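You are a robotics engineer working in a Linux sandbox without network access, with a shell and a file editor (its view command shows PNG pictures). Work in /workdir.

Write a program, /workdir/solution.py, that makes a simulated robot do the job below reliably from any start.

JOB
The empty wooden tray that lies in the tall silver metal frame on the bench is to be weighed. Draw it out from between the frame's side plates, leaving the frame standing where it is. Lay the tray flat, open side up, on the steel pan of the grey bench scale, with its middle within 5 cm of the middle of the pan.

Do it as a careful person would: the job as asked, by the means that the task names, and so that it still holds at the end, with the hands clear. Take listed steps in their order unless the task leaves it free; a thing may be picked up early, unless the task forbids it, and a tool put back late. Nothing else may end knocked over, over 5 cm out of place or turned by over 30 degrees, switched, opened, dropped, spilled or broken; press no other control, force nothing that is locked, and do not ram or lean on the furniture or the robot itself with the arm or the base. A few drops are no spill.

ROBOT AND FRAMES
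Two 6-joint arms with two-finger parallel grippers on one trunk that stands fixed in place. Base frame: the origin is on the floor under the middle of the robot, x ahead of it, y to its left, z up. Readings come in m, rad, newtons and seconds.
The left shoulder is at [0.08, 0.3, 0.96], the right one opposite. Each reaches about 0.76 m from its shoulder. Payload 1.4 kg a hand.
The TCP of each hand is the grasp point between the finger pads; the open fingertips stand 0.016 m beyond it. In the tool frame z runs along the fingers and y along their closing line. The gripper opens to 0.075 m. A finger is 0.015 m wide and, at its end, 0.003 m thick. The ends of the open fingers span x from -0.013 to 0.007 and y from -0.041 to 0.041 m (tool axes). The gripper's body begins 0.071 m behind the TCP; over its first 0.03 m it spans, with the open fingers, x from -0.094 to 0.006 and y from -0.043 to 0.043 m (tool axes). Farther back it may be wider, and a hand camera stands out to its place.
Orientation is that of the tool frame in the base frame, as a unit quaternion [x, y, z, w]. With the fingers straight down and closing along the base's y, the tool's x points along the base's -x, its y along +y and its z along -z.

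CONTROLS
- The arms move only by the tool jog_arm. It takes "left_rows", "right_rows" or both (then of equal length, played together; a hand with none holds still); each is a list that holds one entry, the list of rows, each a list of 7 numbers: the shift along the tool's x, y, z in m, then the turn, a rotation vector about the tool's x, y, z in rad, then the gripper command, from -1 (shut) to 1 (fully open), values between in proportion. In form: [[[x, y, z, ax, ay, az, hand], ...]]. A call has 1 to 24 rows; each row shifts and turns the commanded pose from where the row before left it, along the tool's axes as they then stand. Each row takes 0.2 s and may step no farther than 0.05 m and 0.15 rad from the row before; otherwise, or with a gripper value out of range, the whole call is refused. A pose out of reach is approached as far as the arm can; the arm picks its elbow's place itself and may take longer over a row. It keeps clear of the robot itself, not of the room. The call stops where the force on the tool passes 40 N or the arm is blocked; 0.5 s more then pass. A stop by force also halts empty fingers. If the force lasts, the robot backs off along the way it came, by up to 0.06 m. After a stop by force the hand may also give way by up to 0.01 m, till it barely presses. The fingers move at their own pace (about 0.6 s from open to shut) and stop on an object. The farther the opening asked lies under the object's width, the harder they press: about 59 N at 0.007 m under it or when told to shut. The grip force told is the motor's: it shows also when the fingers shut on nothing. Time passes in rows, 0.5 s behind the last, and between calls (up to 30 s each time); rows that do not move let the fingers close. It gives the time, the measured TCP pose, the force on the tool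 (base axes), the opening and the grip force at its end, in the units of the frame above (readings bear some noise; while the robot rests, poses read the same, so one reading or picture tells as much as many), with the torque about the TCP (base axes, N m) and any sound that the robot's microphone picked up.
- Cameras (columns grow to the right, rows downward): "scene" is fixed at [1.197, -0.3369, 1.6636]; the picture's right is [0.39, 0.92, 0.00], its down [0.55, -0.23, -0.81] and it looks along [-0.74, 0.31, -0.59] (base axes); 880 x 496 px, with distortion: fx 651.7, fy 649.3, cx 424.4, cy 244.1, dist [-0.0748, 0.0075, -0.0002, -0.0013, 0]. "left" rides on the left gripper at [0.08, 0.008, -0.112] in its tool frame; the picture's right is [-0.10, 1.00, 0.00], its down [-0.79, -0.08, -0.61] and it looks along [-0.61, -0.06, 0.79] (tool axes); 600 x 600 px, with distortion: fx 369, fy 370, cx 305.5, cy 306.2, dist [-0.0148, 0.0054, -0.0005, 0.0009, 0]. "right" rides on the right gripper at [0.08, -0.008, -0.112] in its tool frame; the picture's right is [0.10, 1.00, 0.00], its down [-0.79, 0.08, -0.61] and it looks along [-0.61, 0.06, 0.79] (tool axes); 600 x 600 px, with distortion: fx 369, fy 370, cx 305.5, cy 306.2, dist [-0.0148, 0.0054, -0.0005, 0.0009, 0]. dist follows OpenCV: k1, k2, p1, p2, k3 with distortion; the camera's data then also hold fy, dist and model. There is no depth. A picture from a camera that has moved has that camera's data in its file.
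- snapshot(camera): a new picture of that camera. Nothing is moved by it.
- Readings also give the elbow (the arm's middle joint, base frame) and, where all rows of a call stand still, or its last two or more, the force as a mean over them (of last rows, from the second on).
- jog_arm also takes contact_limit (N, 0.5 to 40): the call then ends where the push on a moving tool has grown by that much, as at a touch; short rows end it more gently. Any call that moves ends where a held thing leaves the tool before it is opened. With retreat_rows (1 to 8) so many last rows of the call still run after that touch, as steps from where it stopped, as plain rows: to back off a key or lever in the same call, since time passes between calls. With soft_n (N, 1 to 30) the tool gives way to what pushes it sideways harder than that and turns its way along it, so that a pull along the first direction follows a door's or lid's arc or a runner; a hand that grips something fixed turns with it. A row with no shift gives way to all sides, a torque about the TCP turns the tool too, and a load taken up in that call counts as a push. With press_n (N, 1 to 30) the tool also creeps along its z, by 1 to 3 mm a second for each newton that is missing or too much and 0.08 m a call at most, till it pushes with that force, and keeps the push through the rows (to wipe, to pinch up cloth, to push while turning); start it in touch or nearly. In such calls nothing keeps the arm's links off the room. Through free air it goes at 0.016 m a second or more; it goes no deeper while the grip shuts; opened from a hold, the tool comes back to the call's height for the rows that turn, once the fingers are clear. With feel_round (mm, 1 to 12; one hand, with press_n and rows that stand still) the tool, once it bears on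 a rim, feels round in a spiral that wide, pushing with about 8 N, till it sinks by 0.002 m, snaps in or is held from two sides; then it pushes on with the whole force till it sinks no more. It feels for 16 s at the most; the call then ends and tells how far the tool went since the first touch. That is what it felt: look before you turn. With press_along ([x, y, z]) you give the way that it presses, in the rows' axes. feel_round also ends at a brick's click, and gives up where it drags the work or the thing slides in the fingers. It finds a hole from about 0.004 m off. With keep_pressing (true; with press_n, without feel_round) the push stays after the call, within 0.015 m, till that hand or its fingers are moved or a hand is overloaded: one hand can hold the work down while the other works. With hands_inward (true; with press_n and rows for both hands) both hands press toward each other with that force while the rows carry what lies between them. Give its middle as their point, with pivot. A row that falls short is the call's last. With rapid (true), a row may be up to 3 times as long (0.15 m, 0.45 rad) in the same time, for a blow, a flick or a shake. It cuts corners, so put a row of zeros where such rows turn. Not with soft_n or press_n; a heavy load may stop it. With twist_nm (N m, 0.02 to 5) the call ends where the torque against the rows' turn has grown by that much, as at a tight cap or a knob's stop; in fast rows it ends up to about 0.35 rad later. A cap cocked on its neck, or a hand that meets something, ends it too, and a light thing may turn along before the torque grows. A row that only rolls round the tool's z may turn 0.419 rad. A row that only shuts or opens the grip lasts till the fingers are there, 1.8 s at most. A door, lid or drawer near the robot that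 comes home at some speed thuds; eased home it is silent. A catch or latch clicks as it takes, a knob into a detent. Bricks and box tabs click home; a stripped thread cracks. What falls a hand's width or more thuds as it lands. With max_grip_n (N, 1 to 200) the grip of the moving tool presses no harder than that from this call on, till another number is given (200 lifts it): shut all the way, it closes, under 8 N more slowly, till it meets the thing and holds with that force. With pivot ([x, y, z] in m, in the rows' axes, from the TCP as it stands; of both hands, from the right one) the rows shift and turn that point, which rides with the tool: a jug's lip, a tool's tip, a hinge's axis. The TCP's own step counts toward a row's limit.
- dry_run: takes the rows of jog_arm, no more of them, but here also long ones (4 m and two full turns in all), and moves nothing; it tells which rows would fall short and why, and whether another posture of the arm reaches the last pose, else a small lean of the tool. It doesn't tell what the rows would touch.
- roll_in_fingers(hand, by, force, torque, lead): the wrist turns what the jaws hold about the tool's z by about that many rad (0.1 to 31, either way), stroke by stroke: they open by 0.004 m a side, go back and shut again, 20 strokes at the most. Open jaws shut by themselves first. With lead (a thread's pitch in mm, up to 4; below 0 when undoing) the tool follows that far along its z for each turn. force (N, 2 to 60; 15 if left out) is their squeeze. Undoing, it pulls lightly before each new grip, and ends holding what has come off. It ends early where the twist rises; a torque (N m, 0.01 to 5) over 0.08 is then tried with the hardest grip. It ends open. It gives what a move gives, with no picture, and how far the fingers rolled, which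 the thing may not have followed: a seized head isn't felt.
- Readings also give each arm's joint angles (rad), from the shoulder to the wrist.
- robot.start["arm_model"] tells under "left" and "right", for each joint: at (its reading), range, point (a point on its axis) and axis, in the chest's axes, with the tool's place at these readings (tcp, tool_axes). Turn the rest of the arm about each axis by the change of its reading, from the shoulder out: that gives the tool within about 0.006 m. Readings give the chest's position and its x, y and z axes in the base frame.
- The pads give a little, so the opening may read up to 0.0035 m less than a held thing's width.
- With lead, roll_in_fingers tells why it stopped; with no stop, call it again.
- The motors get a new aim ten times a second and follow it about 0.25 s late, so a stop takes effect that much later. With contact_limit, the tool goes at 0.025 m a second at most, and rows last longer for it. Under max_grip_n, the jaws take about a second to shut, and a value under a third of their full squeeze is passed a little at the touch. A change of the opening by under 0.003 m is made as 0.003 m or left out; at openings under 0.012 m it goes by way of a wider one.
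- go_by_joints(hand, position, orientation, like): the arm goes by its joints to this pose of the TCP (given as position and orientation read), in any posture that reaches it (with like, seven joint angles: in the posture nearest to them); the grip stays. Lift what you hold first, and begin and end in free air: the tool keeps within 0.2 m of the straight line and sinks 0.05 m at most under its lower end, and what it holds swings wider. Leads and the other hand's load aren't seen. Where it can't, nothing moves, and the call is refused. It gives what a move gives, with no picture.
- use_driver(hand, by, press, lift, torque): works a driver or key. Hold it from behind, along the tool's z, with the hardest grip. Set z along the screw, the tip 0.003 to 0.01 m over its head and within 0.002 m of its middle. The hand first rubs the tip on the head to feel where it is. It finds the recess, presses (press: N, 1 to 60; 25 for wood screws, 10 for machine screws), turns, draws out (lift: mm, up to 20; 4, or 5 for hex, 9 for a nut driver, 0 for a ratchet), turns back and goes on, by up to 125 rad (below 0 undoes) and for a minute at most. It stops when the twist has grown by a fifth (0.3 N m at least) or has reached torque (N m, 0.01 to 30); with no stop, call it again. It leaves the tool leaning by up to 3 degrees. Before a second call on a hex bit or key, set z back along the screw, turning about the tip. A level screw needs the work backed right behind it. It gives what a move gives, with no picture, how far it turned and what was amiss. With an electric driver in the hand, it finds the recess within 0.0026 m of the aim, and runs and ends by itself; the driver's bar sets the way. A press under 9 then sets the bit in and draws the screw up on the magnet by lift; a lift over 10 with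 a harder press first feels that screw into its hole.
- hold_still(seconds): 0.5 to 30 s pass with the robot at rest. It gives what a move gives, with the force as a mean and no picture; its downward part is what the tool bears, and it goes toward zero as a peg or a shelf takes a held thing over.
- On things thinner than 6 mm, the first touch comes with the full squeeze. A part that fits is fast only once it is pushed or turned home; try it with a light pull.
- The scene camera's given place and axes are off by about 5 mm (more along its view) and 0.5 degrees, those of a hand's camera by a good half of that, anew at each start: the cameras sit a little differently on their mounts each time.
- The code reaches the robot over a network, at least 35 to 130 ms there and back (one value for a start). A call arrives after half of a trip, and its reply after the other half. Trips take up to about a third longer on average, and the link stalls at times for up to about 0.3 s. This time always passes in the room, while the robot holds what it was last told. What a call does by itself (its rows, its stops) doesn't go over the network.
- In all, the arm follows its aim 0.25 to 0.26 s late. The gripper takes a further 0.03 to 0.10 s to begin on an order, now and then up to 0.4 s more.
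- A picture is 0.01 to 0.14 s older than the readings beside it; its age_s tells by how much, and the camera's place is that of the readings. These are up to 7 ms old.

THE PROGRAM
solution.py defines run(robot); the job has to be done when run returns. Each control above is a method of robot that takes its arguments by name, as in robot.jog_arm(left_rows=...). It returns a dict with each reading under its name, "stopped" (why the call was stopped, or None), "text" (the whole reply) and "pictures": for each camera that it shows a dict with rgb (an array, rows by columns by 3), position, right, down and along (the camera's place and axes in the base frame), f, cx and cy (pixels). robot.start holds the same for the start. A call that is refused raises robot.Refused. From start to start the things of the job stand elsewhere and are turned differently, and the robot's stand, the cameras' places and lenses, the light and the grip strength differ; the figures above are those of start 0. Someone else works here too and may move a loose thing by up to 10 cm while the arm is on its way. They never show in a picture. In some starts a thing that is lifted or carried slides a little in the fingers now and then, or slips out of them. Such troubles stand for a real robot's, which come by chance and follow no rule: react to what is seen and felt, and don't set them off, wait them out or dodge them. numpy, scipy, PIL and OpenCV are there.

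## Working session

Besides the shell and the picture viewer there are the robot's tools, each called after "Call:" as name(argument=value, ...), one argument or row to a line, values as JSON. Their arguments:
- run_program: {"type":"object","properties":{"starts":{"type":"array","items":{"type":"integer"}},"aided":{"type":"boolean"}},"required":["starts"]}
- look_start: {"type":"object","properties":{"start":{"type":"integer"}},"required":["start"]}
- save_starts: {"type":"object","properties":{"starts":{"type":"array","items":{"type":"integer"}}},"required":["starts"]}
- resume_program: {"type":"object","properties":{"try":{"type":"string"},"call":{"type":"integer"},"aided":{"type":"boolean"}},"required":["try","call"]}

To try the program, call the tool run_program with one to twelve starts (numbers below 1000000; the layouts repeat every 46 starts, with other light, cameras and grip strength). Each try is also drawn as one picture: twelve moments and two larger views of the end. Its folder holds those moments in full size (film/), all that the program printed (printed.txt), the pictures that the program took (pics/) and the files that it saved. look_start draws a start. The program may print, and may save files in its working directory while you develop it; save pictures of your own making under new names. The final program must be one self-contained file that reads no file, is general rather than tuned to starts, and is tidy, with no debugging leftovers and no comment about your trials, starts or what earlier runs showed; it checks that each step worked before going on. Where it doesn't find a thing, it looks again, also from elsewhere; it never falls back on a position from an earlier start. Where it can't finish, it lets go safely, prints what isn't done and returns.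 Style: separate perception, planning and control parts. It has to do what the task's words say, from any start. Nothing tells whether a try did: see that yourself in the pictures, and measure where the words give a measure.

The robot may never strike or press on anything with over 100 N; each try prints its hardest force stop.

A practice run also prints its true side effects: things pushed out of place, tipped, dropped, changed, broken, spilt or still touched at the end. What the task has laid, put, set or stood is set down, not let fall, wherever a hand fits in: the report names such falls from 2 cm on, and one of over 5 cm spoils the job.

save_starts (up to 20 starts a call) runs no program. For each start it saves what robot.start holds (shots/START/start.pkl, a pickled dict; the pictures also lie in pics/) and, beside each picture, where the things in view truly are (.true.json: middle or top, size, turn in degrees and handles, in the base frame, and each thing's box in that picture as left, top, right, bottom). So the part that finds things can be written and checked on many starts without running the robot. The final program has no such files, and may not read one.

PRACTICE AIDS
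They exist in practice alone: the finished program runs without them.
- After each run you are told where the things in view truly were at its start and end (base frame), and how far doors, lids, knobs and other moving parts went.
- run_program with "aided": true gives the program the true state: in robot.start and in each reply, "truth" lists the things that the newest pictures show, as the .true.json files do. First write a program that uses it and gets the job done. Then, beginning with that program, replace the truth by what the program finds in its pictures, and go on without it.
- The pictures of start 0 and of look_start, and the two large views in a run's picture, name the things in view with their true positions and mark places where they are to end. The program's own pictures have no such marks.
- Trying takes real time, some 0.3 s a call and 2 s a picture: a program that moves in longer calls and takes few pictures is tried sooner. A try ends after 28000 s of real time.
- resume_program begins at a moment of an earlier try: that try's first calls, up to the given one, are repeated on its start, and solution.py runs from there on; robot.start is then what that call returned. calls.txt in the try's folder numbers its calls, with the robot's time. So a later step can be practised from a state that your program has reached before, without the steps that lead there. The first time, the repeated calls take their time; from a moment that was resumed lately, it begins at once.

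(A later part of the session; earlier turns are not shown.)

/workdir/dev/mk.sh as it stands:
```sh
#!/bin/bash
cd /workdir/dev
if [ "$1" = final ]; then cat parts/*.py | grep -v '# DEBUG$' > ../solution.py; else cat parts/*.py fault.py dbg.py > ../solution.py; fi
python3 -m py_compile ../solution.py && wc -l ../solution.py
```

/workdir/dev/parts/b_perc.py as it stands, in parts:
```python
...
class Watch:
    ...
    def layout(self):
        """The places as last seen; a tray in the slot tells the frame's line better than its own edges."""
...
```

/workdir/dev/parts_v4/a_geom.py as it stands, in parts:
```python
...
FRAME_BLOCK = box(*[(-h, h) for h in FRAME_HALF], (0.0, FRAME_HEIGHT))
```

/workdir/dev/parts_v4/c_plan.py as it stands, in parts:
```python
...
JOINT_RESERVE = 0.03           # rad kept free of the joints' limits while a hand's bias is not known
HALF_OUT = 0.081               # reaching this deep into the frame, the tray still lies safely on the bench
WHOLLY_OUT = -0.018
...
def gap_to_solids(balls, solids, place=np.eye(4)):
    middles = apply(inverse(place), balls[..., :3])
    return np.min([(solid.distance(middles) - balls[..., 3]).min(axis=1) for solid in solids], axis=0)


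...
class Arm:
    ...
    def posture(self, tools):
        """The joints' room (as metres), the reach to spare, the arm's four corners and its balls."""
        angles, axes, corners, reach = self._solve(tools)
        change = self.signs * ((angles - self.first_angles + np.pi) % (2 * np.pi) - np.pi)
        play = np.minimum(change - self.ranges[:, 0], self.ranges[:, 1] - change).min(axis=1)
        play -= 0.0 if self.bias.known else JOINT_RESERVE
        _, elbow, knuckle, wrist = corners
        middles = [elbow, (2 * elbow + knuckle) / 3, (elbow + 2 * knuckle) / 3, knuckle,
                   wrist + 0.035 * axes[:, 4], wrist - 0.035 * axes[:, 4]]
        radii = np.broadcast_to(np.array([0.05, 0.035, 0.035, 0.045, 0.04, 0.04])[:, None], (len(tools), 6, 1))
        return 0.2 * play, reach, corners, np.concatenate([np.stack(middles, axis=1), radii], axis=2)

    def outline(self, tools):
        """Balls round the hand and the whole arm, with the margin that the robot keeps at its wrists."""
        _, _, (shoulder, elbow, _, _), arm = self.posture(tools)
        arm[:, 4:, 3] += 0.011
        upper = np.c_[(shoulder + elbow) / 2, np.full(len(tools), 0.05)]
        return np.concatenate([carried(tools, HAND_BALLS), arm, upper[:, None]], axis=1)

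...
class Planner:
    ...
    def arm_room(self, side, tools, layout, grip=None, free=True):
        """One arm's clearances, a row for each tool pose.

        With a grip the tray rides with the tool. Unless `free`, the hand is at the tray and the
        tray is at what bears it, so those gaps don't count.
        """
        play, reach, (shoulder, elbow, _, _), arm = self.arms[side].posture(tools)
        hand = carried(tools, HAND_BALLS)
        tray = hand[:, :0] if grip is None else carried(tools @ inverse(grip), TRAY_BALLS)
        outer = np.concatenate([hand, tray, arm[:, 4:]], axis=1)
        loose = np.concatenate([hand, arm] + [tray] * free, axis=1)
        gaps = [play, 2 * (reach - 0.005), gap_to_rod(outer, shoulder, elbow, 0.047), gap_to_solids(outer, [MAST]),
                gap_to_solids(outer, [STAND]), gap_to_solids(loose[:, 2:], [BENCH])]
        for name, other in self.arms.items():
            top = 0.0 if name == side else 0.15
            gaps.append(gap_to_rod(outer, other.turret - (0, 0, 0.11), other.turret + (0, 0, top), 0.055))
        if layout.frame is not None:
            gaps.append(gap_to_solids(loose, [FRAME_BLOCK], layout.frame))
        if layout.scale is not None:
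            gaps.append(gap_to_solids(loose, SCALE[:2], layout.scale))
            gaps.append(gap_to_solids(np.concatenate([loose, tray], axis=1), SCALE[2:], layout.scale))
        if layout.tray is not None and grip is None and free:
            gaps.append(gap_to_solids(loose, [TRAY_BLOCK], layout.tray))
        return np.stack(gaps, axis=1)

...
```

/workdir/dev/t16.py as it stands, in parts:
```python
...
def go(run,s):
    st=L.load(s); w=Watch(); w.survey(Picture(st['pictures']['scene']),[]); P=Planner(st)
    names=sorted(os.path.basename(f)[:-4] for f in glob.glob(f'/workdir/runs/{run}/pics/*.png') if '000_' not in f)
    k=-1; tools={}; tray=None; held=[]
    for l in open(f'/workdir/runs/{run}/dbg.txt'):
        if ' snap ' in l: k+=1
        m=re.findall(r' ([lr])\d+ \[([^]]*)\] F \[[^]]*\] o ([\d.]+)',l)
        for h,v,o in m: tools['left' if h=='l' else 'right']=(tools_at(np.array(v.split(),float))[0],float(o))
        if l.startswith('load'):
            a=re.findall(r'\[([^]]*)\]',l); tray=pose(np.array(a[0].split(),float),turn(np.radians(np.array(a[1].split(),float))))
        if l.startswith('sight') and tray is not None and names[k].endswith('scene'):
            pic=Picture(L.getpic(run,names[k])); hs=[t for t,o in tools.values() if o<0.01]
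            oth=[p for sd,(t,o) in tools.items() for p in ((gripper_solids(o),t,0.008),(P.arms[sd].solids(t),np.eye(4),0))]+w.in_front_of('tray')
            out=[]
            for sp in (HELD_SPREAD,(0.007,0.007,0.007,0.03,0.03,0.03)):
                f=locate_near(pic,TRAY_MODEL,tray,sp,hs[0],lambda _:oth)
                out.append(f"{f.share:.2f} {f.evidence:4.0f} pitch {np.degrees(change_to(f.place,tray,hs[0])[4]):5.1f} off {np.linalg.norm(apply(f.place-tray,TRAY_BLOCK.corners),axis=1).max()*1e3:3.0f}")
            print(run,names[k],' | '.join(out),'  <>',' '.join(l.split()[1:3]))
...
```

```bash
cd /workdir/dev; export OMP_NUM_THREADS=1; python3 - <<'E'
def rep(f,a,b):
    s=open(f).read(); assert s.count(a)==1,(f,a); open(f,'w').write(s.replace(a,b))
f='parts/c_plan.py'
rep(f,'''        _, elbow, knuckle, wrist = corners
        middles = [elbow, (2 * elbow + knuckle) / 3, (elbow + 2 * knuckle) / 3, knuckle,
                   wrist + 0.035 * axes[:, 4], wrist - 0.035 * axes[:, 4]]
        radii = np.broadcast_to(np.array([0.05, 0.035, 0.035, 0.045, 0.04, 0.04])[:, None], (len(tools), 6, 1))
''','''        _, elbow, knuckle, wrist = corners
        middles = [elbow, (2 * elbow + knuckle) / 3, (elbow + 2 * knuckle) / 3, knuckle,
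                   *(wrist + along * axes[:, 4] for along in (-0.035, 0.035, 0.06))]
        radii = np.broadcast_to(np.array([0.05, 0.035, 0.035, 0.045, 0.04, 0.04, 0.038])[:, None], (len(tools), 7, 1))
''')
rep(f,"arm[:, 4:, 3] += 0.011","arm[:, 4:6, 3] += 0.011")
rep(f,"gaps.append(gap_to_solids(loose, [FRAME_BLOCK], layout.frame))","gaps.append(gap_to_solids(loose, [FRAME_BLOCK], layout.frame) - FRAME_MARGIN)")
rep(f,"HALF_OUT = 0.081 ","FRAME_MARGIN = 0.008           # kept from the frame in any case, as it is light and tall\nHALF_OUT = 0.081 ")
E
(python3 t5.py $(seq 0 16) > o1.txt &  python3 t5.py $(seq 17 33) > o2.txt; wait); cat o1.txt o2.txt | sed -E 's/ +/ /g; s/\| route.*//' | cut -c1-190
```

```text
0 [0.507 0.07 ] l(-10,7 h-0 p49) r(-12,-5 h90 p52) yaw 0 [-102. -130.] r off, then [-8. 0.] 0 | pull 
1 [ 0.63 -0.241] r(-10,-7 h-0 p52) l(-12,5 h-90 p49) yaw 10 [-23. -2.] | pull 
2 [ 0.518 -0.03 ] l(-10,7 h-0 p49) r(-12,-5 h90 p55) yaw -10 [-54. -53.] r off, then [-8. 0.] 0 | pull 
3 [0.481 0.02 ] l(-10,7 h-0 p49) r(-12,-5 h90 p55) yaw 0 [-89. -59.] r off, then [-8. 0.] 0 | pull 
4 [0.517 0.07 ] l(-10,7 h-0 p49) r(-12,-5 h90 p55) yaw 0 [-135. -98.] r off, then [-8. 0.] 0 | pull 
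5 [ 0.58 -0.275] r(-10,7 h-0 p49) yaw 20 [-8. 0.] | pull r.upper:18 
6 [0.498 0.02 ] l(-10,7 h-0 p49) r(-12,-5 h90 p49) yaw 0 [ -87. -103.] r off, then [-8. 0.] 0 | pull 
7 [ 0.614 -0.13 ] r(-10,-7 h-0 p52) l(0,7 h-0 p49) yaw 10 [-62. -44.] r off, then [-8. 0.] 0 | pull 
8 [ 0.555 -0.18 ] l(-10,7 h-0 p49) r(0,-7 h-0 p55) yaw 0 [-62. -44.] r off, then [-8. 0.] 0 | pull apart:19 
9 [ 0.675 -0.13 ] r(-10,-7 h-0 p52) l(-12,5 h-90 p49) yaw 20 [-88. -60.] r off, then [-8. 0.] 50 | pull 
10 [ 0.46 -0.08] r(-10,-7 h-0 p52) l(-12,5 h-90 p38) yaw 20 [-8. 0.] | pull 
11 [ 0.479 -0.13 ] r(-10,-7 h-0 p49) l(-12,5 h-90 p49) yaw 10 [-8. 0.] | pull r.upper:5 r.tR:12 
12 [ 0.587 -0.13 ] r(-10,-7 h-0 p55) l(-5,7 h-0 p38) yaw 20 [-19. -10.] | pull 
13 [0.518 0.02 ] l(-10,7 h-0 p49) r(-12,-5 h90 p52) yaw 0 [ -89. -102.] r off, then [-8. 0.] 0 | pull 
14 [0.503 0.02 ] l(-10,7 h-0 p49) r(-12,-5 h90 p49) yaw 0 [ -88. -103.] r off, then [-8. 0.] 0 | pull 
15 [ 0.605 -0.18 ] r(-10,-7 h-0 p52) l(-12,5 h-90 p38) yaw 20 [-20. -9.] | pull r.upper:8 r.tR:20 
16 [ 0.63 -0.034] l(-10,7 h-0 p49) r(-12,-5 h90 p55) yaw 0 [-124. -110.] r off, then [-8. 0.] 0 | pull 
17 [0.495 0.02 ] l(-10,7 h-0 p49) r(-12,-5 h90 p49) yaw 0 [ -87. -103.] r off, then [-8. 0.] 0 | pull 
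18 [ 0.546 -0.03 ] l(-10,7 h-0 p49) r(-12,-5 h90 p49) yaw 0 [-95. -96.] r off, then [-8. 0.] 0 | pull 
19 [0.494 0.12 ] r(-10,-7 h-0 p52) l(0,7 h-0 p49) yaw 30 [-156. -135.] r off, then [-8. 0.] 0 | pull 
20 [ 0.537 -0.03 ] l(-10,7 h-0 p49) r(-12,-5 h90 p52) yaw -10 [-75. -75.] r off, then [-8. 0.] 0 | pull 
21 [0.497 0.02 ] l(-10,7 h-0 p49) r(-12,-5 h90 p49) yaw 0 [ -87. -103.] r off, then [-8. 0.] 0 | pull 
22 [ 0.521 -0.08 ] r(-10,-7 h-0 p55) l(-5,7 h-0 p25) yaw 20 [-18. -11.] | pull 
23 [ 0.68 -0.276] r(-10,-7 h-0 p55) yaw 10 [-21. -7.] | pull 
24 [ 0.665 -0.18 ] r(-10,-7 h-0 p52) l(-12,5 h-90 p49) yaw 10 [-66. -39.] r off, then [-8. 0.] 50 | pull 
25 [0.508 0.07 ] l(-10,7 h-0 p49) r(-12,-5 h90 p52) yaw 0 [-133. -99.] r off, then [-8. 0.] 0 | pull 
26 [ 0.463 -0.08 ] r(-10,-7 h-0 p52) l(-12,5 h-90 p38) yaw 20 [-21. -7.] | pull 
27 [ 0.63 -0.242] r(-10,-7 h-0 p52) l(-12,5 h-90 p49) yaw 10 [-23. -2.] | pull 
28 [ 0.624 -0.13 ] r(-10,-7 h-0 p52) l(0,7 h-0 p52) yaw 20 [-63. -44.] r off, then [-8. 0.] 0 | pull 
29 [0.502 0.02 ] l(-10,7 h-0 p49) r(-12,-5 h90 p49) yaw 0 [ -87. -103.] r off, then [-8. 0.] 0 | pull 
30 [ 0.467 -0.23 ] r(-10,7 h-0 p52) yaw 10 [-8. 0.] | pull r.tR:15 
31 [ 0.544 -0.13 ] r(-10,-7 h-0 p52) l(-5,7 h-0 p25) yaw 20 [-19. -10.] | pull r.upper:7 r.tR:17 
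32 [ 0.658 -0.03 ] l(-10,7 h-0 p49) r(-12,-5 h90 p52) yaw 0 [-190. -83.] r off, then [-8. 0.] 0 | pull 
33 [0.511 0.07 ] l(-10,7 h-0 p49) r(-12,-5 h90 p52) yaw 0 [-134. -99.] r off, then [-8. 0.] 0 | pull 
```

```bash
cd /workdir/dev; sed -i 's/# kept from the frame in any case, as it is light and tall/# extra room for the frame, which has to stay put/' parts/c_plan.py; ./mk.sh
```

```text
1678 ../solution.py
```

Call:
run_program(
  starts=[60,63,54,58,64,66,68,73,74,77],
)

```text
start 60: the program ran to its end; ended at 196 s after 86 calls; force stops 0; side effects: none; picture: runs/030_start60/film.png
truly, at the start (base frame, m): empty wooden tray middle [0.503, 0.02, 0.897], turned -90.0 degrees; bench scale pan top [0.563, 0.35, 0.985], turned -90.0 degrees; bench scale tare button middle [0.369, 0.29, 0.944], slid to -0.0 (shut 0.0, open 0.002); brass cartridge middle [0.565, -0.26, 0.893], turned 3.0 degrees; right bench drawer middle [0.499, -0.15, 0.752], slid to 0.0 (shut 0.0, open 0.36); brass cartridge middle [0.587, -0.26, 0.893], turned 3.0 degrees; brass cartridge middle [0.608, -0.26, 0.893], turned 3.0 degrees; brass cartridge middle [0.587, -0.46, 0.893], turned 3.0 degrees; brass cartridge middle [0.565, -0.46, 0.893], turned 3.0 degrees; brass cartridge middle [0.63, -0.26, 0.893], turned 3.0 degrees; brass cartridge middle [0.651, -0.26, 0.893], turned 3.0 degrees; bench scale middle [0.543, 0.35, 1.06], turned -90.0 degrees; brass cartridge middle [0.608, -0.46, 0.893], turned 3.0 degrees; brass cartridge middle [0.63, -0.46, 0.893], turned 3.0 degrees; part-filled wooden tray middle [0.673, -0.26, 0.893], turned -90.0 degrees; brass cartridge middle [0.695, -0.26, 0.893], turned 3.0 degrees
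truly, at the end (base frame, m): empty wooden tray middle [0.561, 0.345, 0.998], turned -90.0 degrees; bench scale pan top [0.563, 0.35, 0.985], turned -90.0 degrees; bench scale tare button middle [0.369, 0.29, 0.944], slid to -0.0 (shut 0.0, open 0.002); brass cartridge middle [0.565, -0.46, 0.893], turned 3.0 degrees; bench scale middle [0.543, 0.35, 1.06], turned -90.0 degrees; brass cartridge middle [0.587, -0.46, 0.893], turned 3.0 degrees; brass cartridge middle [0.608, -0.46, 0.893], turned 3.0 degrees; brass cartridge middle [0.63, -0.46, 0.893], turned 3.0 degrees; brass cartridge middle [0.565, -0.26, 0.893], turned 3.0 degrees; brass cartridge middle [0.651, -0.46, 0.893], turned 3.0 degrees
truly, parts that move: bench scale tare button slides from 0 (shut) to 2 (open) mm: -0 at the start, -0 to -0 on the way, -0 at the end; right bench drawer slides from 0 (shut) to 360 (open) mm: 0 at the start, 0 to 0 on the way, 0 at the end; left bench drawer slides from 0 (shut) to 360 (open) mm: 0 at the start, 0 to 0 on the way, 0 at the end
Done: the tray lies on the pan.

start 63: the program ran to its end; ended at 193 s after 85 calls; force stops 0; side effects: none; picture: runs/030_start63/film.png
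truly, at the start (base frame, m): empty wooden tray middle [0.495, 0.02, 0.897], turned -90.0 degrees; bench scale pan top [0.555, 0.35, 0.985], turned -90.0 degrees; bench scale tare button middle [0.361, 0.29, 0.944], slid to -0.0 (shut 0.0, open 0.002); brass cartridge middle [0.557, -0.26, 0.893], turned 3.0 degrees; right bench drawer middle [0.499, -0.15, 0.752], slid to 0.0 (shut 0.0, open 0.36); brass cartridge middle [0.579, -0.26, 0.893], turned 3.0 degrees; brass cartridge middle [0.6, -0.26, 0.893], turned 3.0 degrees; brass cartridge middle [0.579, -0.46, 0.893], turned 3.0 degrees; brass cartridge middle [0.557, -0.46, 0.893], turned 3.0 degrees; brass cartridge middle [0.622, -0.26, 0.893], turned 3.0 degrees; brass cartridge middle [0.643, -0.26, 0.893], turned 3.0 degrees; brass cartridge middle [0.6, -0.46, 0.893], turned 3.0 degrees; brass cartridge middle [0.622, -0.46, 0.893], turned 3.0 degrees; bench scale middle [0.535, 0.35, 1.06], turned -90.0 degrees; part-filled wooden tray middle [0.665, -0.26, 0.893], turned -90.0 degrees; brass cartridge middle [0.643, -0.46, 0.893], turned 3.0 degrees
truly, at the end (base frame, m): empty wooden tray middle [0.554, 0.358, 0.998], turned -90.0 degrees; bench scale pan top [0.555, 0.35, 0.985], turned -90.0 degrees; bench scale tare button middle [0.361, 0.29, 0.944], slid to -0.0 (shut 0.0, open 0.002); brass cartridge middle [0.557, -0.46, 0.893], turned 3.0 degrees; bench scale middle [0.535, 0.35, 1.06], turned -90.0 degrees; brass cartridge middle [0.579, -0.46, 0.893], turned 3.0 degrees; brass cartridge middle [0.6, -0.46, 0.893], turned 3.0 degrees; brass cartridge middle [0.622, -0.46, 0.893], turned 3.0 degrees; brass cartridge middle [0.557, -0.26, 0.893], turned 3.0 degrees; brass cartridge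 middle [0.643, -0.46, 0.893], turned 3.0 degrees
truly, parts that move: bench scale tare button slides from 0 (shut) to 2 (open) mm: -0 at the start, -0 to -0 on the way, -0 at the end; right bench drawer slides from 0 (shut) to 360 (open) mm: 0 at the start, 0 to 0 on the way, 0 at the end
Done: the tray lies on the pan.

start 54: the program ran to its end; ended at 197 s after 89 calls; force stops 0; side effects: none; picture: runs/030_start54/film.png
truly, at the start (base frame, m): empty wooden tray middle [0.555, -0.18, 0.897], turned -90.0 degrees; bench scale pan top [0.615, 0.15, 0.985], turned -90.0 degrees; right bench drawer middle [0.499, -0.35, 0.752], slid to 0.0 (shut 0.0, open 0.36); bench scale tare button middle [0.421, 0.09, 0.944], slid to -0.0 (shut 0.0, open 0.002); left bench drawer middle [0.499, 0.55, 0.752], slid to 0.0 (shut 0.0, open 0.36); bench scale middle [0.595, 0.15, 1.06], turned -90.0 degrees; brass cartridge middle [0.617, -0.46, 0.893], turned 3.0 degrees; brass cartridge middle [0.639, -0.46, 0.893], turned 3.0 degrees; metal frame middle [0.555, -0.18, 1.045], turned -90.0 degrees; brass cartridge middle [0.66, -0.46, 0.893], turned 3.0 degrees; brass cartridge middle [0.682, -0.46, 0.893], turned 3.0 degrees; brass cartridge middle [0.703, -0.46, 0.893], turned 3.0 degrees; part-filled wooden tray middle [0.725, -0.46, 0.893], turned -90.0 degrees
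truly, at the end (base frame, m): empty wooden tray middle [0.618, 0.135, 0.998], turned -90.0 degrees; bench scale pan top [0.615, 0.15, 0.985], turned -90.0 degrees; brass cartridge middle [0.617, -0.46, 0.893], turned 3.0 degrees; brass cartridge middle [0.639, -0.46, 0.893], turned 3.0 degrees; brass cartridge middle [0.617, -0.66, 0.893], turned 3.0 degrees; right bench drawer middle [0.499, -0.35, 0.752], slid to 0.0 (shut 0.0, open 0.36); brass cartridge middle [0.639, -0.66, 0.893], turned 3.0 degrees
truly, parts that move: right bench drawer slides from 0 (shut) to 360 (open) mm: 0 at the start, 0 to 0 on the way, 0 at the end; bench scale tare button slides from 0 (shut) to 2 (open) mm: -0 at the start, -0 to -0 on the way, -0 at the end; left bench drawer slides from 0 (shut) to 360 (open) mm: 0 at the start, 0 to 0 on the way, 0 at the end
Done: the tray lies on the pan.

start 58: the program ran to its end; ended at 201 s after 91 calls; force stops 0; side effects: none; picture: runs/030_start58/film.png
truly, at the start (base frame, m): empty wooden tray middle [0.587, -0.13, 0.897], turned -90.0 degrees; bench scale pan top [0.647, 0.2, 0.985], turned -90.0 degrees; bench scale tare button middle [0.453, 0.14, 0.944], slid to -0.0 (shut 0.0, open 0.002); right bench drawer middle [0.549, -0.3, 0.752], slid to 0.0 (shut 0.0, open 0.36); bench scale middle [0.627, 0.2, 1.06], turned -90.0 degrees; brass cartridge middle [0.649, -0.41, 0.893], turned 3.0 degrees; brass cartridge middle [0.671, -0.41, 0.893], turned 3.0 degrees; brass cartridge middle [0.692, -0.41, 0.893], turned 3.0 degrees; metal frame middle [0.587, -0.13, 1.045], turned -90.0 degrees; left bench drawer middle [0.549, 0.6, 0.752], slid to 0.0 (shut 0.0, open 0.36); brass cartridge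 middle [0.714, -0.41, 0.893], turned 3.0 degrees; brass cartridge middle [0.735, -0.41, 0.893], turned 3.0 degrees
truly, at the end (base frame, m): empty wooden tray middle [0.646, 0.193, 0.998], turned -91.0 degrees; bench scale pan top [0.647, 0.2, 0.985], turned -90.0 degrees
truly, parts that move: bench scale tare button slides from 0 (shut) to 2 (open) mm: -0 at the start, -0 to -0 on the way, -0 at the end; right bench drawer slides from 0 (shut) to 360 (open) mm: 0 at the start, 0 to 0 on the way, 0 at the end; left bench drawer slides from 0 (shut) to 360 (open) mm: 0 at the start, 0 to 0 on the way, 0 at the end
Done: the tray lies on the pan.

start 64: the program ran to its end; ended at 192 s after 93 calls; force stops 0; side effects: none; picture: runs/030_start64/film.png
truly, at the start (base frame, m): empty wooden tray middle [0.546, -0.03, 0.897], turned -90.0 degrees; bench scale pan top [0.606, 0.3, 0.985], turned -90.0 degrees; bench scale tare button middle [0.412, 0.24, 0.944], slid to -0.0 (shut 0.0, open 0.002); bench scale middle [0.586, 0.3, 1.06], turned -90.0 degrees; metal frame middle [0.546, -0.03, 1.045], turned -90.0 degrees; brass cartridge middle [0.63, -0.51, 0.893], turned 3.0 degrees; brass cartridge middle [0.608, -0.31, 0.893], turned 3.0 degrees; right bench drawer middle [0.449, -0.2, 0.752], slid to 0.0 (shut 0.0, open 0.36); brass cartridge middle [0.651, -0.51, 0.893], turned 3.0 degrees
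truly, at the end (base frame, m): empty wooden tray middle [0.608, 0.284, 0.998], turned -90.0 degrees; bench scale pan top [0.606, 0.3, 0.985], turned -90.0 degrees; bench scale tare button middle [0.412, 0.24, 0.944], slid to -0.0 (shut 0.0, open 0.002); brass cartridge middle [0.608, -0.51, 0.893], turned 3.0 degrees; bench scale middle [0.586, 0.3, 1.06], turned -90.0 degrees; brass cartridge middle [0.63, -0.51, 0.893], turned 3.0 degrees; brass cartridge middle [0.651, -0.51, 0.893], turned 3.0 degrees
truly, parts that move: bench scale tare button slides from 0 (shut) to 2 (open) mm: -0 at the start, -0 to -0 on the way, -0 at the end; right bench drawer slides from 0 (shut) to 360 (open) mm: 0 at the start, 0 to 0 on the way, 0 at the end; left bench drawer slides from 0 (shut) to 360 (open) mm: 0 at the start, 0 to 0 on the way, 0 at the end
Done: the tray lies on the pan.

start 66: the program ran to its end; ended at 200 s after 95 calls; force stops 0; side effects: none; picture: runs/030_start66/film.png
truly, at the start (base frame, m): empty wooden tray middle [0.537, -0.03, 0.897], turned -90.0 degrees; bench scale pan top [0.597, 0.3, 0.985], turned -90.0 degrees; bench scale tare button middle [0.403, 0.24, 0.944], slid to -0.0 (shut 0.0, open 0.002); right bench drawer middle [0.549, -0.2, 0.752], slid to 0.0 (shut 0.0, open 0.36); brass cartridge middle [0.599, -0.31, 0.893], turned 3.0 degrees; brass cartridge middle [0.621, -0.31, 0.893], turned 3.0 degrees; bench scale middle [0.577, 0.3, 1.06], turned -90.0 degrees; brass cartridge middle [0.642, -0.31, 0.893], turned 3.0 degrees; brass cartridge middle [0.664, -0.31, 0.893], turned 3.0 degrees; brass cartridge middle [0.621, -0.51, 0.893], turned 3.0 degrees; brass cartridge middle [0.685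, -0.31, 0.893], turned 3.0 degrees; part-filled wooden tray middle [0.707, -0.31, 0.893], turned -90.0 degrees; brass cartridge middle [0.642, -0.51, 0.893], turned 3.0 degrees; metal frame middle [0.537, -0.03, 1.045], turned -90.0 degrees; left bench drawer middle [0.549, 0.7, 0.752], slid to 0.0 (shut 0.0, open 0.36)
truly, at the end (base frame, m): empty wooden tray middle [0.601, 0.3, 0.998], turned -89.0 degrees; bench scale pan top [0.597, 0.3, 0.985], turned -90.0 degrees; bench scale tare button middle [0.403, 0.24, 0.944], slid to -0.0 (shut 0.0, open 0.002); brass cartridge middle [0.599, -0.51, 0.893], turned 3.0 degrees; brass cartridge middle [0.621, -0.51, 0.893], turned 3.0 degrees; bench scale middle [0.577, 0.3, 1.06], turned -90.0 degrees; brass cartridge middle [0.642, -0.51, 0.893], turned 3.0 degrees; brass cartridge middle [0.599, -0.31, 0.893], turned 3.0 degrees
truly, parts that move: bench scale tare button slides from 0 (shut) to 2 (open) mm: -0 at the start, -0 to -0 on the way, -0 at the end; right bench drawer slides from 0 (shut) to 360 (open) mm: 0 at the start, 0 to 0 on the way, 0 at the end; left bench drawer slides from 0 (shut) to 360 (open) mm: 0 at the start, 0 to 0 on the way, 0 at the end
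Done: the tray lies on the pan.

start 68: the program ran to its end; ended at 170 s after 77 calls; force stops 0; side effects: none; picture: runs/030_start68/film.png
truly, at the start (base frame, m): empty wooden tray middle [0.521, -0.08, 0.897], turned -90.0 degrees; bench scale pan top [0.581, 0.25, 0.985], turned -90.0 degrees; right bench drawer middle [0.499, -0.25, 0.752], slid to 0.0 (shut 0.0, open 0.36); bench scale tare button middle [0.387, 0.19, 0.944], slid to -0.0 (shut 0.0, open 0.002); metal frame middle [0.521, -0.08, 1.045], turned -90.0 degrees; bench scale middle [0.561, 0.25, 1.06], turned -90.0 degrees; left bench drawer middle [0.499, 0.65, 0.752], slid to 0.0 (shut 0.0, open 0.36)
truly, at the end (base frame, m): empty wooden tray middle [0.567, 0.24, 0.998], turned -68.0 degrees; bench scale pan top [0.581, 0.25, 0.985], turned -90.0 degrees; brass cartridge middle [0.583, -0.56, 0.893], turned 3.0 degrees; bench scale tare button middle [0.387, 0.19, 0.944], slid to -0.0 (shut 0.0, open 0.002); brass cartridge middle [0.605, -0.56, 0.893], turned 3.0 degrees; brass cartridge middle [0.626, -0.56, 0.893], turned 3.0 degrees; brass cartridge middle [0.605, -0.36, 0.893], turned 3.0 degrees; brass cartridge middle [0.648, -0.56, 0.893], turned 3.0 degrees; brass cartridge middle [0.626, -0.36, 0.893], turned 3.0 degrees; bench scale middle [0.561, 0.25, 1.06], turned -90.0 degrees
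truly, parts that move: right bench drawer slides from 0 (shut) to 360 (open) mm: 0 at the start, 0 to 0 on the way, 0 at the end; bench scale tare button slides from 0 (shut) to 2 (open) mm: -0 at the start, -0 to -0 on the way, -0 at the end; left bench drawer slides from 0 (shut) to 360 (open) mm: 0 at the start, 0 to 0 on the way, 0 at the end
Done: the tray lies on the pan.

start 73: the program ran to its end; ended at 212 s after 97 calls; force stops 0; side effects: none; picture: runs/030_start73/film.png
truly, at the start (base frame, m): empty wooden tray middle [0.63, -0.242, 0.897], turned -90.0 degrees; bench scale pan top [0.69, 0.088, 0.985], turned -90.0 degrees; right bench drawer middle [0.499, -0.45, 0.752], slid to 0.0 (shut 0.0, open 0.36); left bench drawer middle [0.499, 0.45, 0.752], slid to 0.0 (shut 0.0, open 0.36); bench scale tare button middle [0.496, 0.028, 0.944], slid to -0.0 (shut 0.0, open 0.002); metal frame middle [0.63, -0.242, 1.045], turned -90.0 degrees; bench scale middle [0.67, 0.088, 1.06], turned -90.0 degrees
truly, at the end (base frame, m): empty wooden tray middle [0.676, 0.084, 0.998], turned -71.0 degrees; bench scale pan top [0.69, 0.088, 0.985], turned -90.0 degrees; right bench drawer middle [0.499, -0.45, 0.752], slid to 0.0 (shut 0.0, open 0.36)
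truly, parts that move: right bench drawer slides from 0 (shut) to 360 (open) mm: 0 at the start, 0 to 0 on the way, 0 at the end; left bench drawer slides from 0 (shut) to 360 (open) mm: 0 at the start, 0 to 0 on the way, 0 at the end; bench scale tare button slides from 0 (shut) to 2 (open) mm: -0 at the start, -0 to -0 on the way, -0 at the end
Done: the tray lies on the pan.

start 74: the program ran to its end; ended at 193 s after 88 calls; force stops 0; side effects: none; picture: runs/030_start74/film.png
truly, at the start (base frame, m): empty wooden tray middle [0.624, -0.13, 0.897], turned -90.0 degrees; bench scale pan top [0.684, 0.2, 0.985], turned -90.0 degrees; bench scale tare button middle [0.49, 0.14, 0.944], slid to -0.0 (shut 0.0, open 0.002); right bench drawer middle [0.449, -0.3, 0.752], slid to 0.0 (shut 0.0, open 0.36); bench scale middle [0.664, 0.2, 1.06], turned -90.0 degrees; left bench drawer middle [0.449, 0.6, 0.752], slid to 0.0 (shut 0.0, open 0.36)
truly, at the end (base frame, m): empty wooden tray middle [0.682, 0.192, 0.998], turned -80.0 degrees; bench scale pan top [0.684, 0.2, 0.985], turned -90.0 degrees; right bench drawer middle [0.449, -0.3, 0.752], slid to 0.0 (shut 0.0, open 0.36)
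truly, parts that move: bench scale tare button slides from 0 (shut) to 2 (open) mm: -0 at the start, -0 to -0 on the way, -0 at the end; right bench drawer slides from 0 (shut) to 360 (open) mm: 0 at the start, 0 to 0 on the way, 0 at the end; left bench drawer slides from 0 (shut) to 360 (open) mm: 0 at the start, 0 to 0 on the way, 0 at the end
Done: the tray lies on the pan.

start 77: the program ran to its end; ended at 178 s after 80 calls; force stops 0; side effects: none; picture: runs/030_start77/film.png
truly, at the start (base frame, m): empty wooden tray middle [0.544, -0.13, 0.897], turned -90.0 degrees; bench scale pan top [0.604, 0.2, 0.985], turned -90.0 degrees; bench scale tare button middle [0.41, 0.14, 0.944], slid to -0.0 (shut 0.0, open 0.002); bench scale middle [0.584, 0.2, 1.06], turned -90.0 degrees; right bench drawer middle [0.449, -0.3, 0.752], slid to 0.0 (shut 0.0, open 0.36); brass cartridge middle [0.606, -0.41, 0.893], turned 3.0 degrees; brass cartridge middle [0.628, -0.41, 0.893], turned 3.0 degrees; brass cartridge middle [0.606, -0.61, 0.893], turned 3.0 degrees; left bench drawer middle [0.449, 0.6, 0.752], slid to 0.0 (shut 0.0, open 0.36); brass cartridge middle [0.628, -0.61, 0.893], turned 3.0 degrees; brass cartridge middle [0.649, -0.41, 0.893], turned 3.0 degrees
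truly, at the end (base frame, m): empty wooden tray middle [0.586, 0.19, 0.998], turned -69.0 degrees; bench scale pan top [0.604, 0.2, 0.985], turned -90.0 degrees; brass cartridge middle [0.606, -0.41, 0.893], turned 3.0 degrees; brass cartridge middle [0.606, -0.61, 0.893], turned 3.0 degrees; bench scale tare button middle [0.41, 0.14, 0.944], slid to -0.0 (shut 0.0, open 0.002); brass cartridge middle [0.628, -0.61, 0.893], turned 3.0 degrees; right bench drawer middle [0.449, -0.3, 0.752], slid to 0.0 (shut 0.0, open 0.36); brass cartridge middle [0.628, -0.41, 0.893], turned 3.0 degrees
truly, parts that move: bench scale tare button slides from 0 (shut) to 2 (open) mm: -0 at the start, -0 to -0 on the way, -0 at the end; right bench drawer slides from 0 (shut) to 360 (open) mm: 0 at the start, 0 to 0 on the way, 0 at the end; left bench drawer slides from 0 (shut) to 360 (open) mm: 0 at the start, 0 to 0 on the way, 0 at the end
Done: the tray lies on the pan.
```

```bash
cd /workdir/runs; for r in $(ls -d 0*); do f=$r/dbg.txt; [ -f $f ] || f=$r/printed.txt; n=$(grep -c 'INJECT' $f); s=$(grep -i 'setback\|slipped\|has been moved' $f | cut -c1-70 | sort | uniq -c | tr -s ' ' | tr '\n' ';'); p=$(grep -c '^ *tray from pan' $f); if [ -n "$s" ] || [ $p -gt 2 ]; then echo "$r inj=$n surveys=$p $s" | cut -c1-230; fi; done; echo; grep -H '^slid' 028_*/dbg.txt 029_*/dbg.txt 030_*/dbg.txt | sed 's/\/dbg.txt//'
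```

```text
009_start1 inj=0 surveys=5  1 Setback: the hand's camera does not show the tray where it was expecte; 1 Setback: the right arm stopped: stopped in row 4 (right hand): the hel;
010_start1 inj=0 surveys=5  2 Setback: the hand's camera does not show the tray where it was expecte; 1 Setback: things have been moved.;
010_start23 inj=0 surveys=6  6 Setback: the hand's camera does not show the tray where it was expecte;
010_start24 inj=0 surveys=3 
010_start30 inj=0 surveys=3  1 Setback: the hand's camera does not show the tray where it was expecte;
013_start15 inj=0 surveys=3 
013_start2 inj=0 surveys=1  5 Setback: the frame, the scale or the tray is not to be found.; 1 Setback: the tray slipped out of the fingers.;
013_start4 inj=0 surveys=1  5 Setback: the frame, the scale or the tray is not to be found.; 1 Setback: the tray slipped out of the fingers.;
019_start10 inj=0 surveys=1  5 Setback: the frame, the scale or the tray is not to be found.;
019_start15 inj=0 surveys=1  5 Setback: the frame, the scale or the tray is not to be found.; 1 Setback: the tray slipped out of the right hand.;
023_start15 inj=0 surveys=3  1 Setback: the fingers did not close on the tray's wall alone.;
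024_start0 inj=1 surveys=2  1 Setback: the left hand slipped off the tray.;
025_start18 inj=1 surveys=2  1 Setback: the right hand slipped off the tray.;
025_start20 inj=0 surveys=4  1 Setback: neither hand can take the tray and bring it to the pan.; 1 Setback: the hand's camera does not show the tray where it was expecte;
025_start7 inj=1 surveys=2  1 Setback: the left hand slipped off the tray.;
027_start13 inj=0 surveys=1  4 Setback: the pan is out of reach.;
027_start2 inj=1 surveys=3  1 Setback: the tray slipped out of the fingers.;
027_start30 inj=1 surveys=6  3 Setback: the hand's camera does not show the tray where it was expecte; 1 Setback: the tray slipped out of the fingers.;
027_start5 inj=1 surveys=3  1 Setback: the tray slipped out of the fingers.;
027_start8 inj=1 surveys=3  1 Setback: INJECTED second hand fails.;
029_start60 inj=0 surveys=3  1 Setback: a move stopped in row 5 (right hand): the arm was blocked (fo;
029_start63 inj=0 surveys=3  1 Setback: the fingers did not close on the tray's wall alone.;

029_start57:slid [0. 0. 0.016] [ 0.5 -7.3 0. ]
029_start63:slid [0. 0. 0.021] [-2.1 -8.3 -0.2]
029_start63:slid [0. 0. 0.006] [ 0.5 2.4 -0. ]
029_start63:slid [0. 0. 0.01] [ 2.3 -3.2 0.1]
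029_start65:slid [0. 0. 0.011] [ 2.1 4. -0.1]
029_start69:slid [0. 0. 0.029] [-7.7 8.9 0.6]
029_start69:slid [0. 0. 0.015] [-8. 2.4 0.2]
029_start70:slid [0. 0. 0.02] [-0.4 -8.9 -0. ]
029_start70:slid [0. 0. 0.007] [-0.3 2.8 0. ]
029_start72:slid [0. 0. 0.003] [ 2.2 0.2 -0. ]
029_start78:slid [0. 0. 0.031] [ 2.1 -13.3 0.2]
029_start78:slid [0. 0. 0.008] [ 2.3 -2.1 0. ]
030_start73:slid [0. 0. 0.003] [ 0. -1.1 0. ]
030_start73:slid [0. 0. 0.014] [-5.8 -3. -0.2]
030_start73:slid [0. 0. 0.004] [ 2.6 -0.1 0. ]grep: 002_start1/printed.txt: No such file or directory
grep: 002_start1/printed.txt: No such file or directory
grep: 002_start1/printed.txt: No such file or directory
bash: [: -gt: unary operator expected
```

Call:
run_program(
  starts=[2,4,15,24,10,1],
)

```text
start 2: the program ran to its end; ended at 218 s after 105 calls; force stops 0; side effects: none; picture: runs/031_start2/film.png
truly, at the start (base frame, m): empty wooden tray middle [0.518, -0.03, 0.897], turned -90.0 degrees; bench scale pan top [0.574, 0.3, 0.98], turned -90.0 degrees; bench scale tare button middle [0.382, 0.24, 0.932], slid to -0.0 (shut 0.0, open 0.002); brass cartridge middle [0.58, -0.31, 0.893], turned 3.0 degrees; bench scale middle [0.551, 0.3, 1.054], turned -90.0 degrees; right bench drawer middle [0.549, -0.2, 0.752], slid to 0.0 (shut 0.0, open 0.36); brass cartridge middle [0.602, -0.31, 0.893], turned 3.0 degrees; brass cartridge middle [0.623, -0.31, 0.893], turned 3.0 degrees; brass cartridge middle [0.645, -0.31, 0.893], turned 3.0 degrees; brass cartridge middle [0.602, -0.51, 0.893], turned 3.0 degrees; brass cartridge middle [0.58, -0.51, 0.893], turned 3.0 degrees; brass cartridge middle [0.666, -0.31, 0.893], turned 3.0 degrees; part-filled wooden tray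 middle [0.688, -0.31, 0.893], turned -90.0 degrees; brass cartridge middle [0.645, -0.51, 0.893], turned 3.0 degrees; brass cartridge middle [0.623, -0.51, 0.893], turned 3.0 degrees; brass cartridge middle [0.71, -0.31, 0.893], turned 3.0 degrees
truly, at the end (base frame, m): empty wooden tray middle [0.589, 0.29, 0.994], turned -90.0 degrees; bench scale pan top [0.574, 0.3, 0.98], turned -90.0 degrees; bench scale tare button middle [0.382, 0.24, 0.932], slid to -0.0 (shut 0.0, open 0.002); brass cartridge middle [0.58, -0.51, 0.893], turned 3.0 degrees; brass cartridge middle [0.602, -0.51, 0.893], turned 3.0 degrees; brass cartridge middle [0.623, -0.51, 0.893], turned 3.0 degrees; brass cartridge middle [0.58, -0.31, 0.893], turned 3.0 degrees; bench scale middle [0.551, 0.3, 1.054], turned -90.0 degrees; brass cartridge middle [0.645, -0.51, 0.893], turned 3.0 degrees
truly, parts that move: bench scale tare button slides from 0 (shut) to 2 (open) mm: -0 at the start, -0 to -0 on the way, -0 at the end; right bench drawer slides from 0 (shut) to 360 (open) mm: 0 at the start, 0 to 0 on the way, 0 at the end; left bench drawer slides from 0 (shut) to 360 (open) mm: 0 at the start, 0 to 0 on the way, 0 at the end
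Done: the tray lies on the pan.

start 4: the program ran to its end; ended at 194 s after 98 calls; force stops 0; side effects: none; picture: runs/031_start4/film.png
truly, at the start (base frame, m): empty wooden tray middle [0.517, 0.07, 0.897], turned -90.0 degrees; bench scale tare button middle [0.381, 0.34, 0.932], slid to -0.0 (shut 0.0, open 0.002); brass cartridge middle [0.579, -0.41, 0.893], turned 3.0 degrees; brass cartridge middle [0.601, -0.41, 0.893], turned 3.0 degrees; brass cartridge middle [0.622, -0.41, 0.893], turned 3.0 degrees; right bench drawer middle [0.549, -0.1, 0.752], slid to 0.0 (shut 0.0, open 0.36); brass cartridge middle [0.644, -0.41, 0.893], turned 3.0 degrees; bench scale middle [0.55, 0.4, 1.054], turned -90.0 degrees; brass cartridge middle [0.665, -0.41, 0.893], turned 3.0 degrees; part-filled wooden tray middle [0.687, -0.21, 0.893], turned -90.0 degrees; full wooden tray middle [0.687, -0.41, 0.893], turned -90.0 degrees
truly, at the end (base frame, m): empty wooden tray middle [0.576, 0.394, 0.993], turned -90.0 degrees; bench scale tare button middle [0.381, 0.34, 0.932], slid to -0.0 (shut 0.0, open 0.002); bench scale middle [0.55, 0.4, 1.054], turned -90.0 degrees; brass cartridge middle [0.579, -0.41, 0.893], turned 3.0 degrees; brass cartridge middle [0.601, -0.41, 0.893], turned 3.0 degrees; brass cartridge middle [0.622, -0.41, 0.893], turned 3.0 degrees
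truly, parts that move: bench scale tare button slides from 0 (shut) to 2 (open) mm: -0 at the start, -0 to -0 on the way, -0 at the end; right bench drawer slides from 0 (shut) to 360 (open) mm: 0 at the start, 0 to 0 on the way, 0 at the end; left bench drawer slides from 0 (shut) to 360 (open) mm: 0 at the start, 0 to 0 on the way, 0 at the end
Done: the tray lies on the pan.

start 15: the program ran to its end; ended at 181 s after 82 calls; force stops 0; side effects: none; picture: runs/031_start15/film.png
truly, at the start (base frame, m): empty wooden tray middle [0.605, -0.18, 0.897], turned -90.0 degrees; bench scale pan top [0.665, 0.15, 0.985], turned -90.0 degrees; right bench drawer middle [0.599, -0.35, 0.752], slid to 0.0 (shut 0.0, open 0.36); bench scale tare button middle [0.471, 0.09, 0.944], slid to -0.0 (shut 0.0, open 0.002); brass cartridge middle [0.667, -0.46, 0.893], turned 3.0 degrees; brass cartridge middle [0.689, -0.46, 0.893], turned 3.0 degrees; metal frame middle [0.605, -0.18, 1.045], turned -90.0 degrees; brass cartridge middle [0.71, -0.46, 0.893], turned 3.0 degrees; brass cartridge middle [0.732, -0.46, 0.893], turned 3.0 degrees; bench scale middle [0.645, 0.15, 1.06], turned -90.0 degrees; brass cartridge middle [0.753, -0.46, 0.893], turned 3.0 degrees; left bench drawer middle [0.599, 0.55, 0.752], slid to 0.0 (shut 0.0, open 0.36); part-filled wooden tray middle [0.775, -0.46, 0.893], turned -90.0 degrees; brass cartridge middle [0.797, -0.46, 0.893], turned 3.0 degrees
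truly, at the end (base frame, m): empty wooden tray middle [0.647, 0.133, 0.998], turned -67.0 degrees; bench scale pan top [0.665, 0.15, 0.985], turned -90.0 degrees
truly, parts that move: right bench drawer slides from 0 (shut) to 360 (open) mm: 0 at the start, 0 to 0 on the way, 0 at the end; bench scale tare button slides from 0 (shut) to 2 (open) mm: -0 at the start, -0 to -0 on the way, -0 at the end; left bench drawer slides from 0 (shut) to 360 (open) mm: 0 at the start, 0 to 0 on the way, 0 at the end
Done: the tray lies on the pan.

start 24: the program ran to its end; ended at 210 s after 105 calls; force stops 0; side effects: none; picture: runs/031_start24/film.png
truly, at the start (base frame, m): empty wooden tray middle [0.665, -0.18, 0.897], turned -90.0 degrees; bench scale pan top [0.725, 0.15, 0.985], turned -90.0 degrees; right bench drawer middle [0.499, -0.35, 0.752], slid to 0.0 (shut 0.0, open 0.36); bench scale tare button middle [0.531, 0.09, 0.944], slid to -0.0 (shut 0.0, open 0.002); left bench drawer middle [0.499, 0.55, 0.752], slid to 0.0 (shut 0.0, open 0.36); metal frame middle [0.665, -0.18, 1.045], turned -90.0 degrees; bench scale middle [0.705, 0.15, 1.06], turned -90.0 degrees
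truly, at the end (base frame, m): empty wooden tray middle [0.714, 0.133, 0.998], turned -42.0 degrees; bench scale pan top [0.725, 0.15, 0.985], turned -90.0 degrees; left bench drawer middle [0.499, 0.55, 0.752], slid to 0.0 (shut 0.0, open 0.36); right bench drawer middle [0.499, -0.35, 0.752], slid to 0.0 (shut 0.0, open 0.36)
truly, parts that move: right bench drawer slides from 0 (shut) to 360 (open) mm: 0 at the start, 0 to 0 on the way, 0 at the end; bench scale tare button slides from 0 (shut) to 2 (open) mm: -0 at the start, -0 to -0 on the way, -0 at the end; left bench drawer slides from 0 (shut) to 360 (open) mm: 0 at the start, 0 to 0 on the way, 0 at the end
Setback: the right hand slipped off the tray.
Done: the tray lies on the pan.

start 10: the program ran to its end; ended at 186 s after 87 calls; force stops 0; side effects: none; picture: runs/031_start10/film.png
truly, at the start (base frame, m): empty wooden tray middle [0.46, -0.08, 0.897], turned -90.0 degrees; bench scale pan top [0.516, 0.25, 0.979], turned -90.0 degrees; right bench drawer middle [0.499, -0.25, 0.752], slid to 0.0 (shut 0.0, open 0.36); bench scale tare button middle [0.324, 0.19, 0.931], slid to -0.0 (shut 0.0, open 0.002); bench scale middle [0.493, 0.25, 1.054], turned -90.0 degrees; metal frame middle [0.46, -0.08, 1.045], turned -90.0 degrees; brass cartridge middle [0.587, -0.56, 0.893], turned 3.0 degrees; brass cartridge middle [0.63, -0.56, 0.893], turned 3.0 degrees; full wooden tray middle [0.63, -0.56, 0.893], turned -90.0 degrees; left bench drawer middle [0.499, 0.65, 0.752], slid to 0.0 (shut 0.0, open 0.36); brass cartridge middle [0.673, -0.56, 0.893], turned 3.0 degrees; brass cartridge middle [0.652, -0.56, 0.893], turned 3.0 degrees
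truly, at the end (base frame, m): empty wooden tray middle [0.514, 0.253, 0.993], turned -66.0 degrees; bench scale pan top [0.516, 0.25, 0.979], turned -90.0 degrees; brass cartridge middle [0.522, -0.56, 0.893], turned 3.0 degrees; brass cartridge middle [0.544, -0.56, 0.893], turned 3.0 degrees; brass cartridge middle [0.522, -0.36, 0.893], turned 3.0 degrees; bench scale tare button middle [0.324, 0.19, 0.931], slid to -0.0 (shut 0.0, open 0.002); brass cartridge middle [0.565, -0.56, 0.893], turned 3.0 degrees; brass cartridge middle [0.587, -0.56, 0.893], turned 3.0 degrees; brass cartridge middle [0.544, -0.36, 0.893], turned 3.0 degrees; brass cartridge middle [0.565, -0.36, 0.893], turned 3.0 degrees; bench scale middle [0.493, 0.25, 1.054], turned -90.0 degrees; brass cartridge middle [0.608, -0.56, 0.893], turned 3.0 degrees; brass cartridge middle [0.587, -0.36, 0.893], turned 3.0 degrees; brass cartridge middle [0.63, -0.56, 0.893], turned 3.0 degrees; brass cartridge middle [0.608, -0.36, 0.893], turned 3.0 degrees; full wooden tray middle [0.63, -0.56, 0.893], turned -90.0 degrees
truly, parts that move: right bench drawer slides from 0 (shut) to 360 (open) mm: 0 at the start, 0 to 0 on the way, 0 at the end; bench scale tare button slides from 0 (shut) to 2 (open) mm: -0 at the start, -0 to -0 on the way, -0 at the end; left bench drawer slides from 0 (shut) to 360 (open) mm: 0 at the start, 0 to 0 on the way, 0 at the end
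Done: the tray lies on the pan.

start 1: the program ran to its end; ended at 174 s after 82 calls; force stops 0; side effects: none; picture: runs/031_start1/film.png
truly, at the start (base frame, m): empty wooden tray middle [0.63, -0.241, 0.897], turned -90.0 degrees; bench scale pan top [0.69, 0.089, 0.985], turned -90.0 degrees; right bench drawer middle [0.499, -0.45, 0.752], slid to 0.0 (shut 0.0, open 0.36); left bench drawer middle [0.499, 0.45, 0.752], slid to 0.0 (shut 0.0, open 0.36); bench scale tare button middle [0.496, 0.029, 0.944], slid to -0.0 (shut 0.0, open 0.002); metal frame middle [0.63, -0.241, 1.045], turned -90.0 degrees; bench scale middle [0.67, 0.089, 1.06], turned -90.0 degrees
truly, at the end (base frame, m): empty wooden tray middle [0.666, 0.079, 0.998], turned -70.0 degrees; bench scale pan top [0.69, 0.089, 0.985], turned -90.0 degrees; right bench drawer middle [0.499, -0.45, 0.752], slid to 0.0 (shut 0.0, open 0.36)
truly, parts that move: right bench drawer slides from 0 (shut) to 360 (open) mm: 0 at the start, 0 to 0 on the way, 0 at the end; left bench drawer slides from 0 (shut) to 360 (open) mm: 0 at the start, 0 to 0 on the way, 0 at the end; bench scale tare button slides from 0 (shut) to 2 (open) mm: -0 at the start, -0 to -0 on the way, -0 at the end
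Done: the tray lies on the pan.
```

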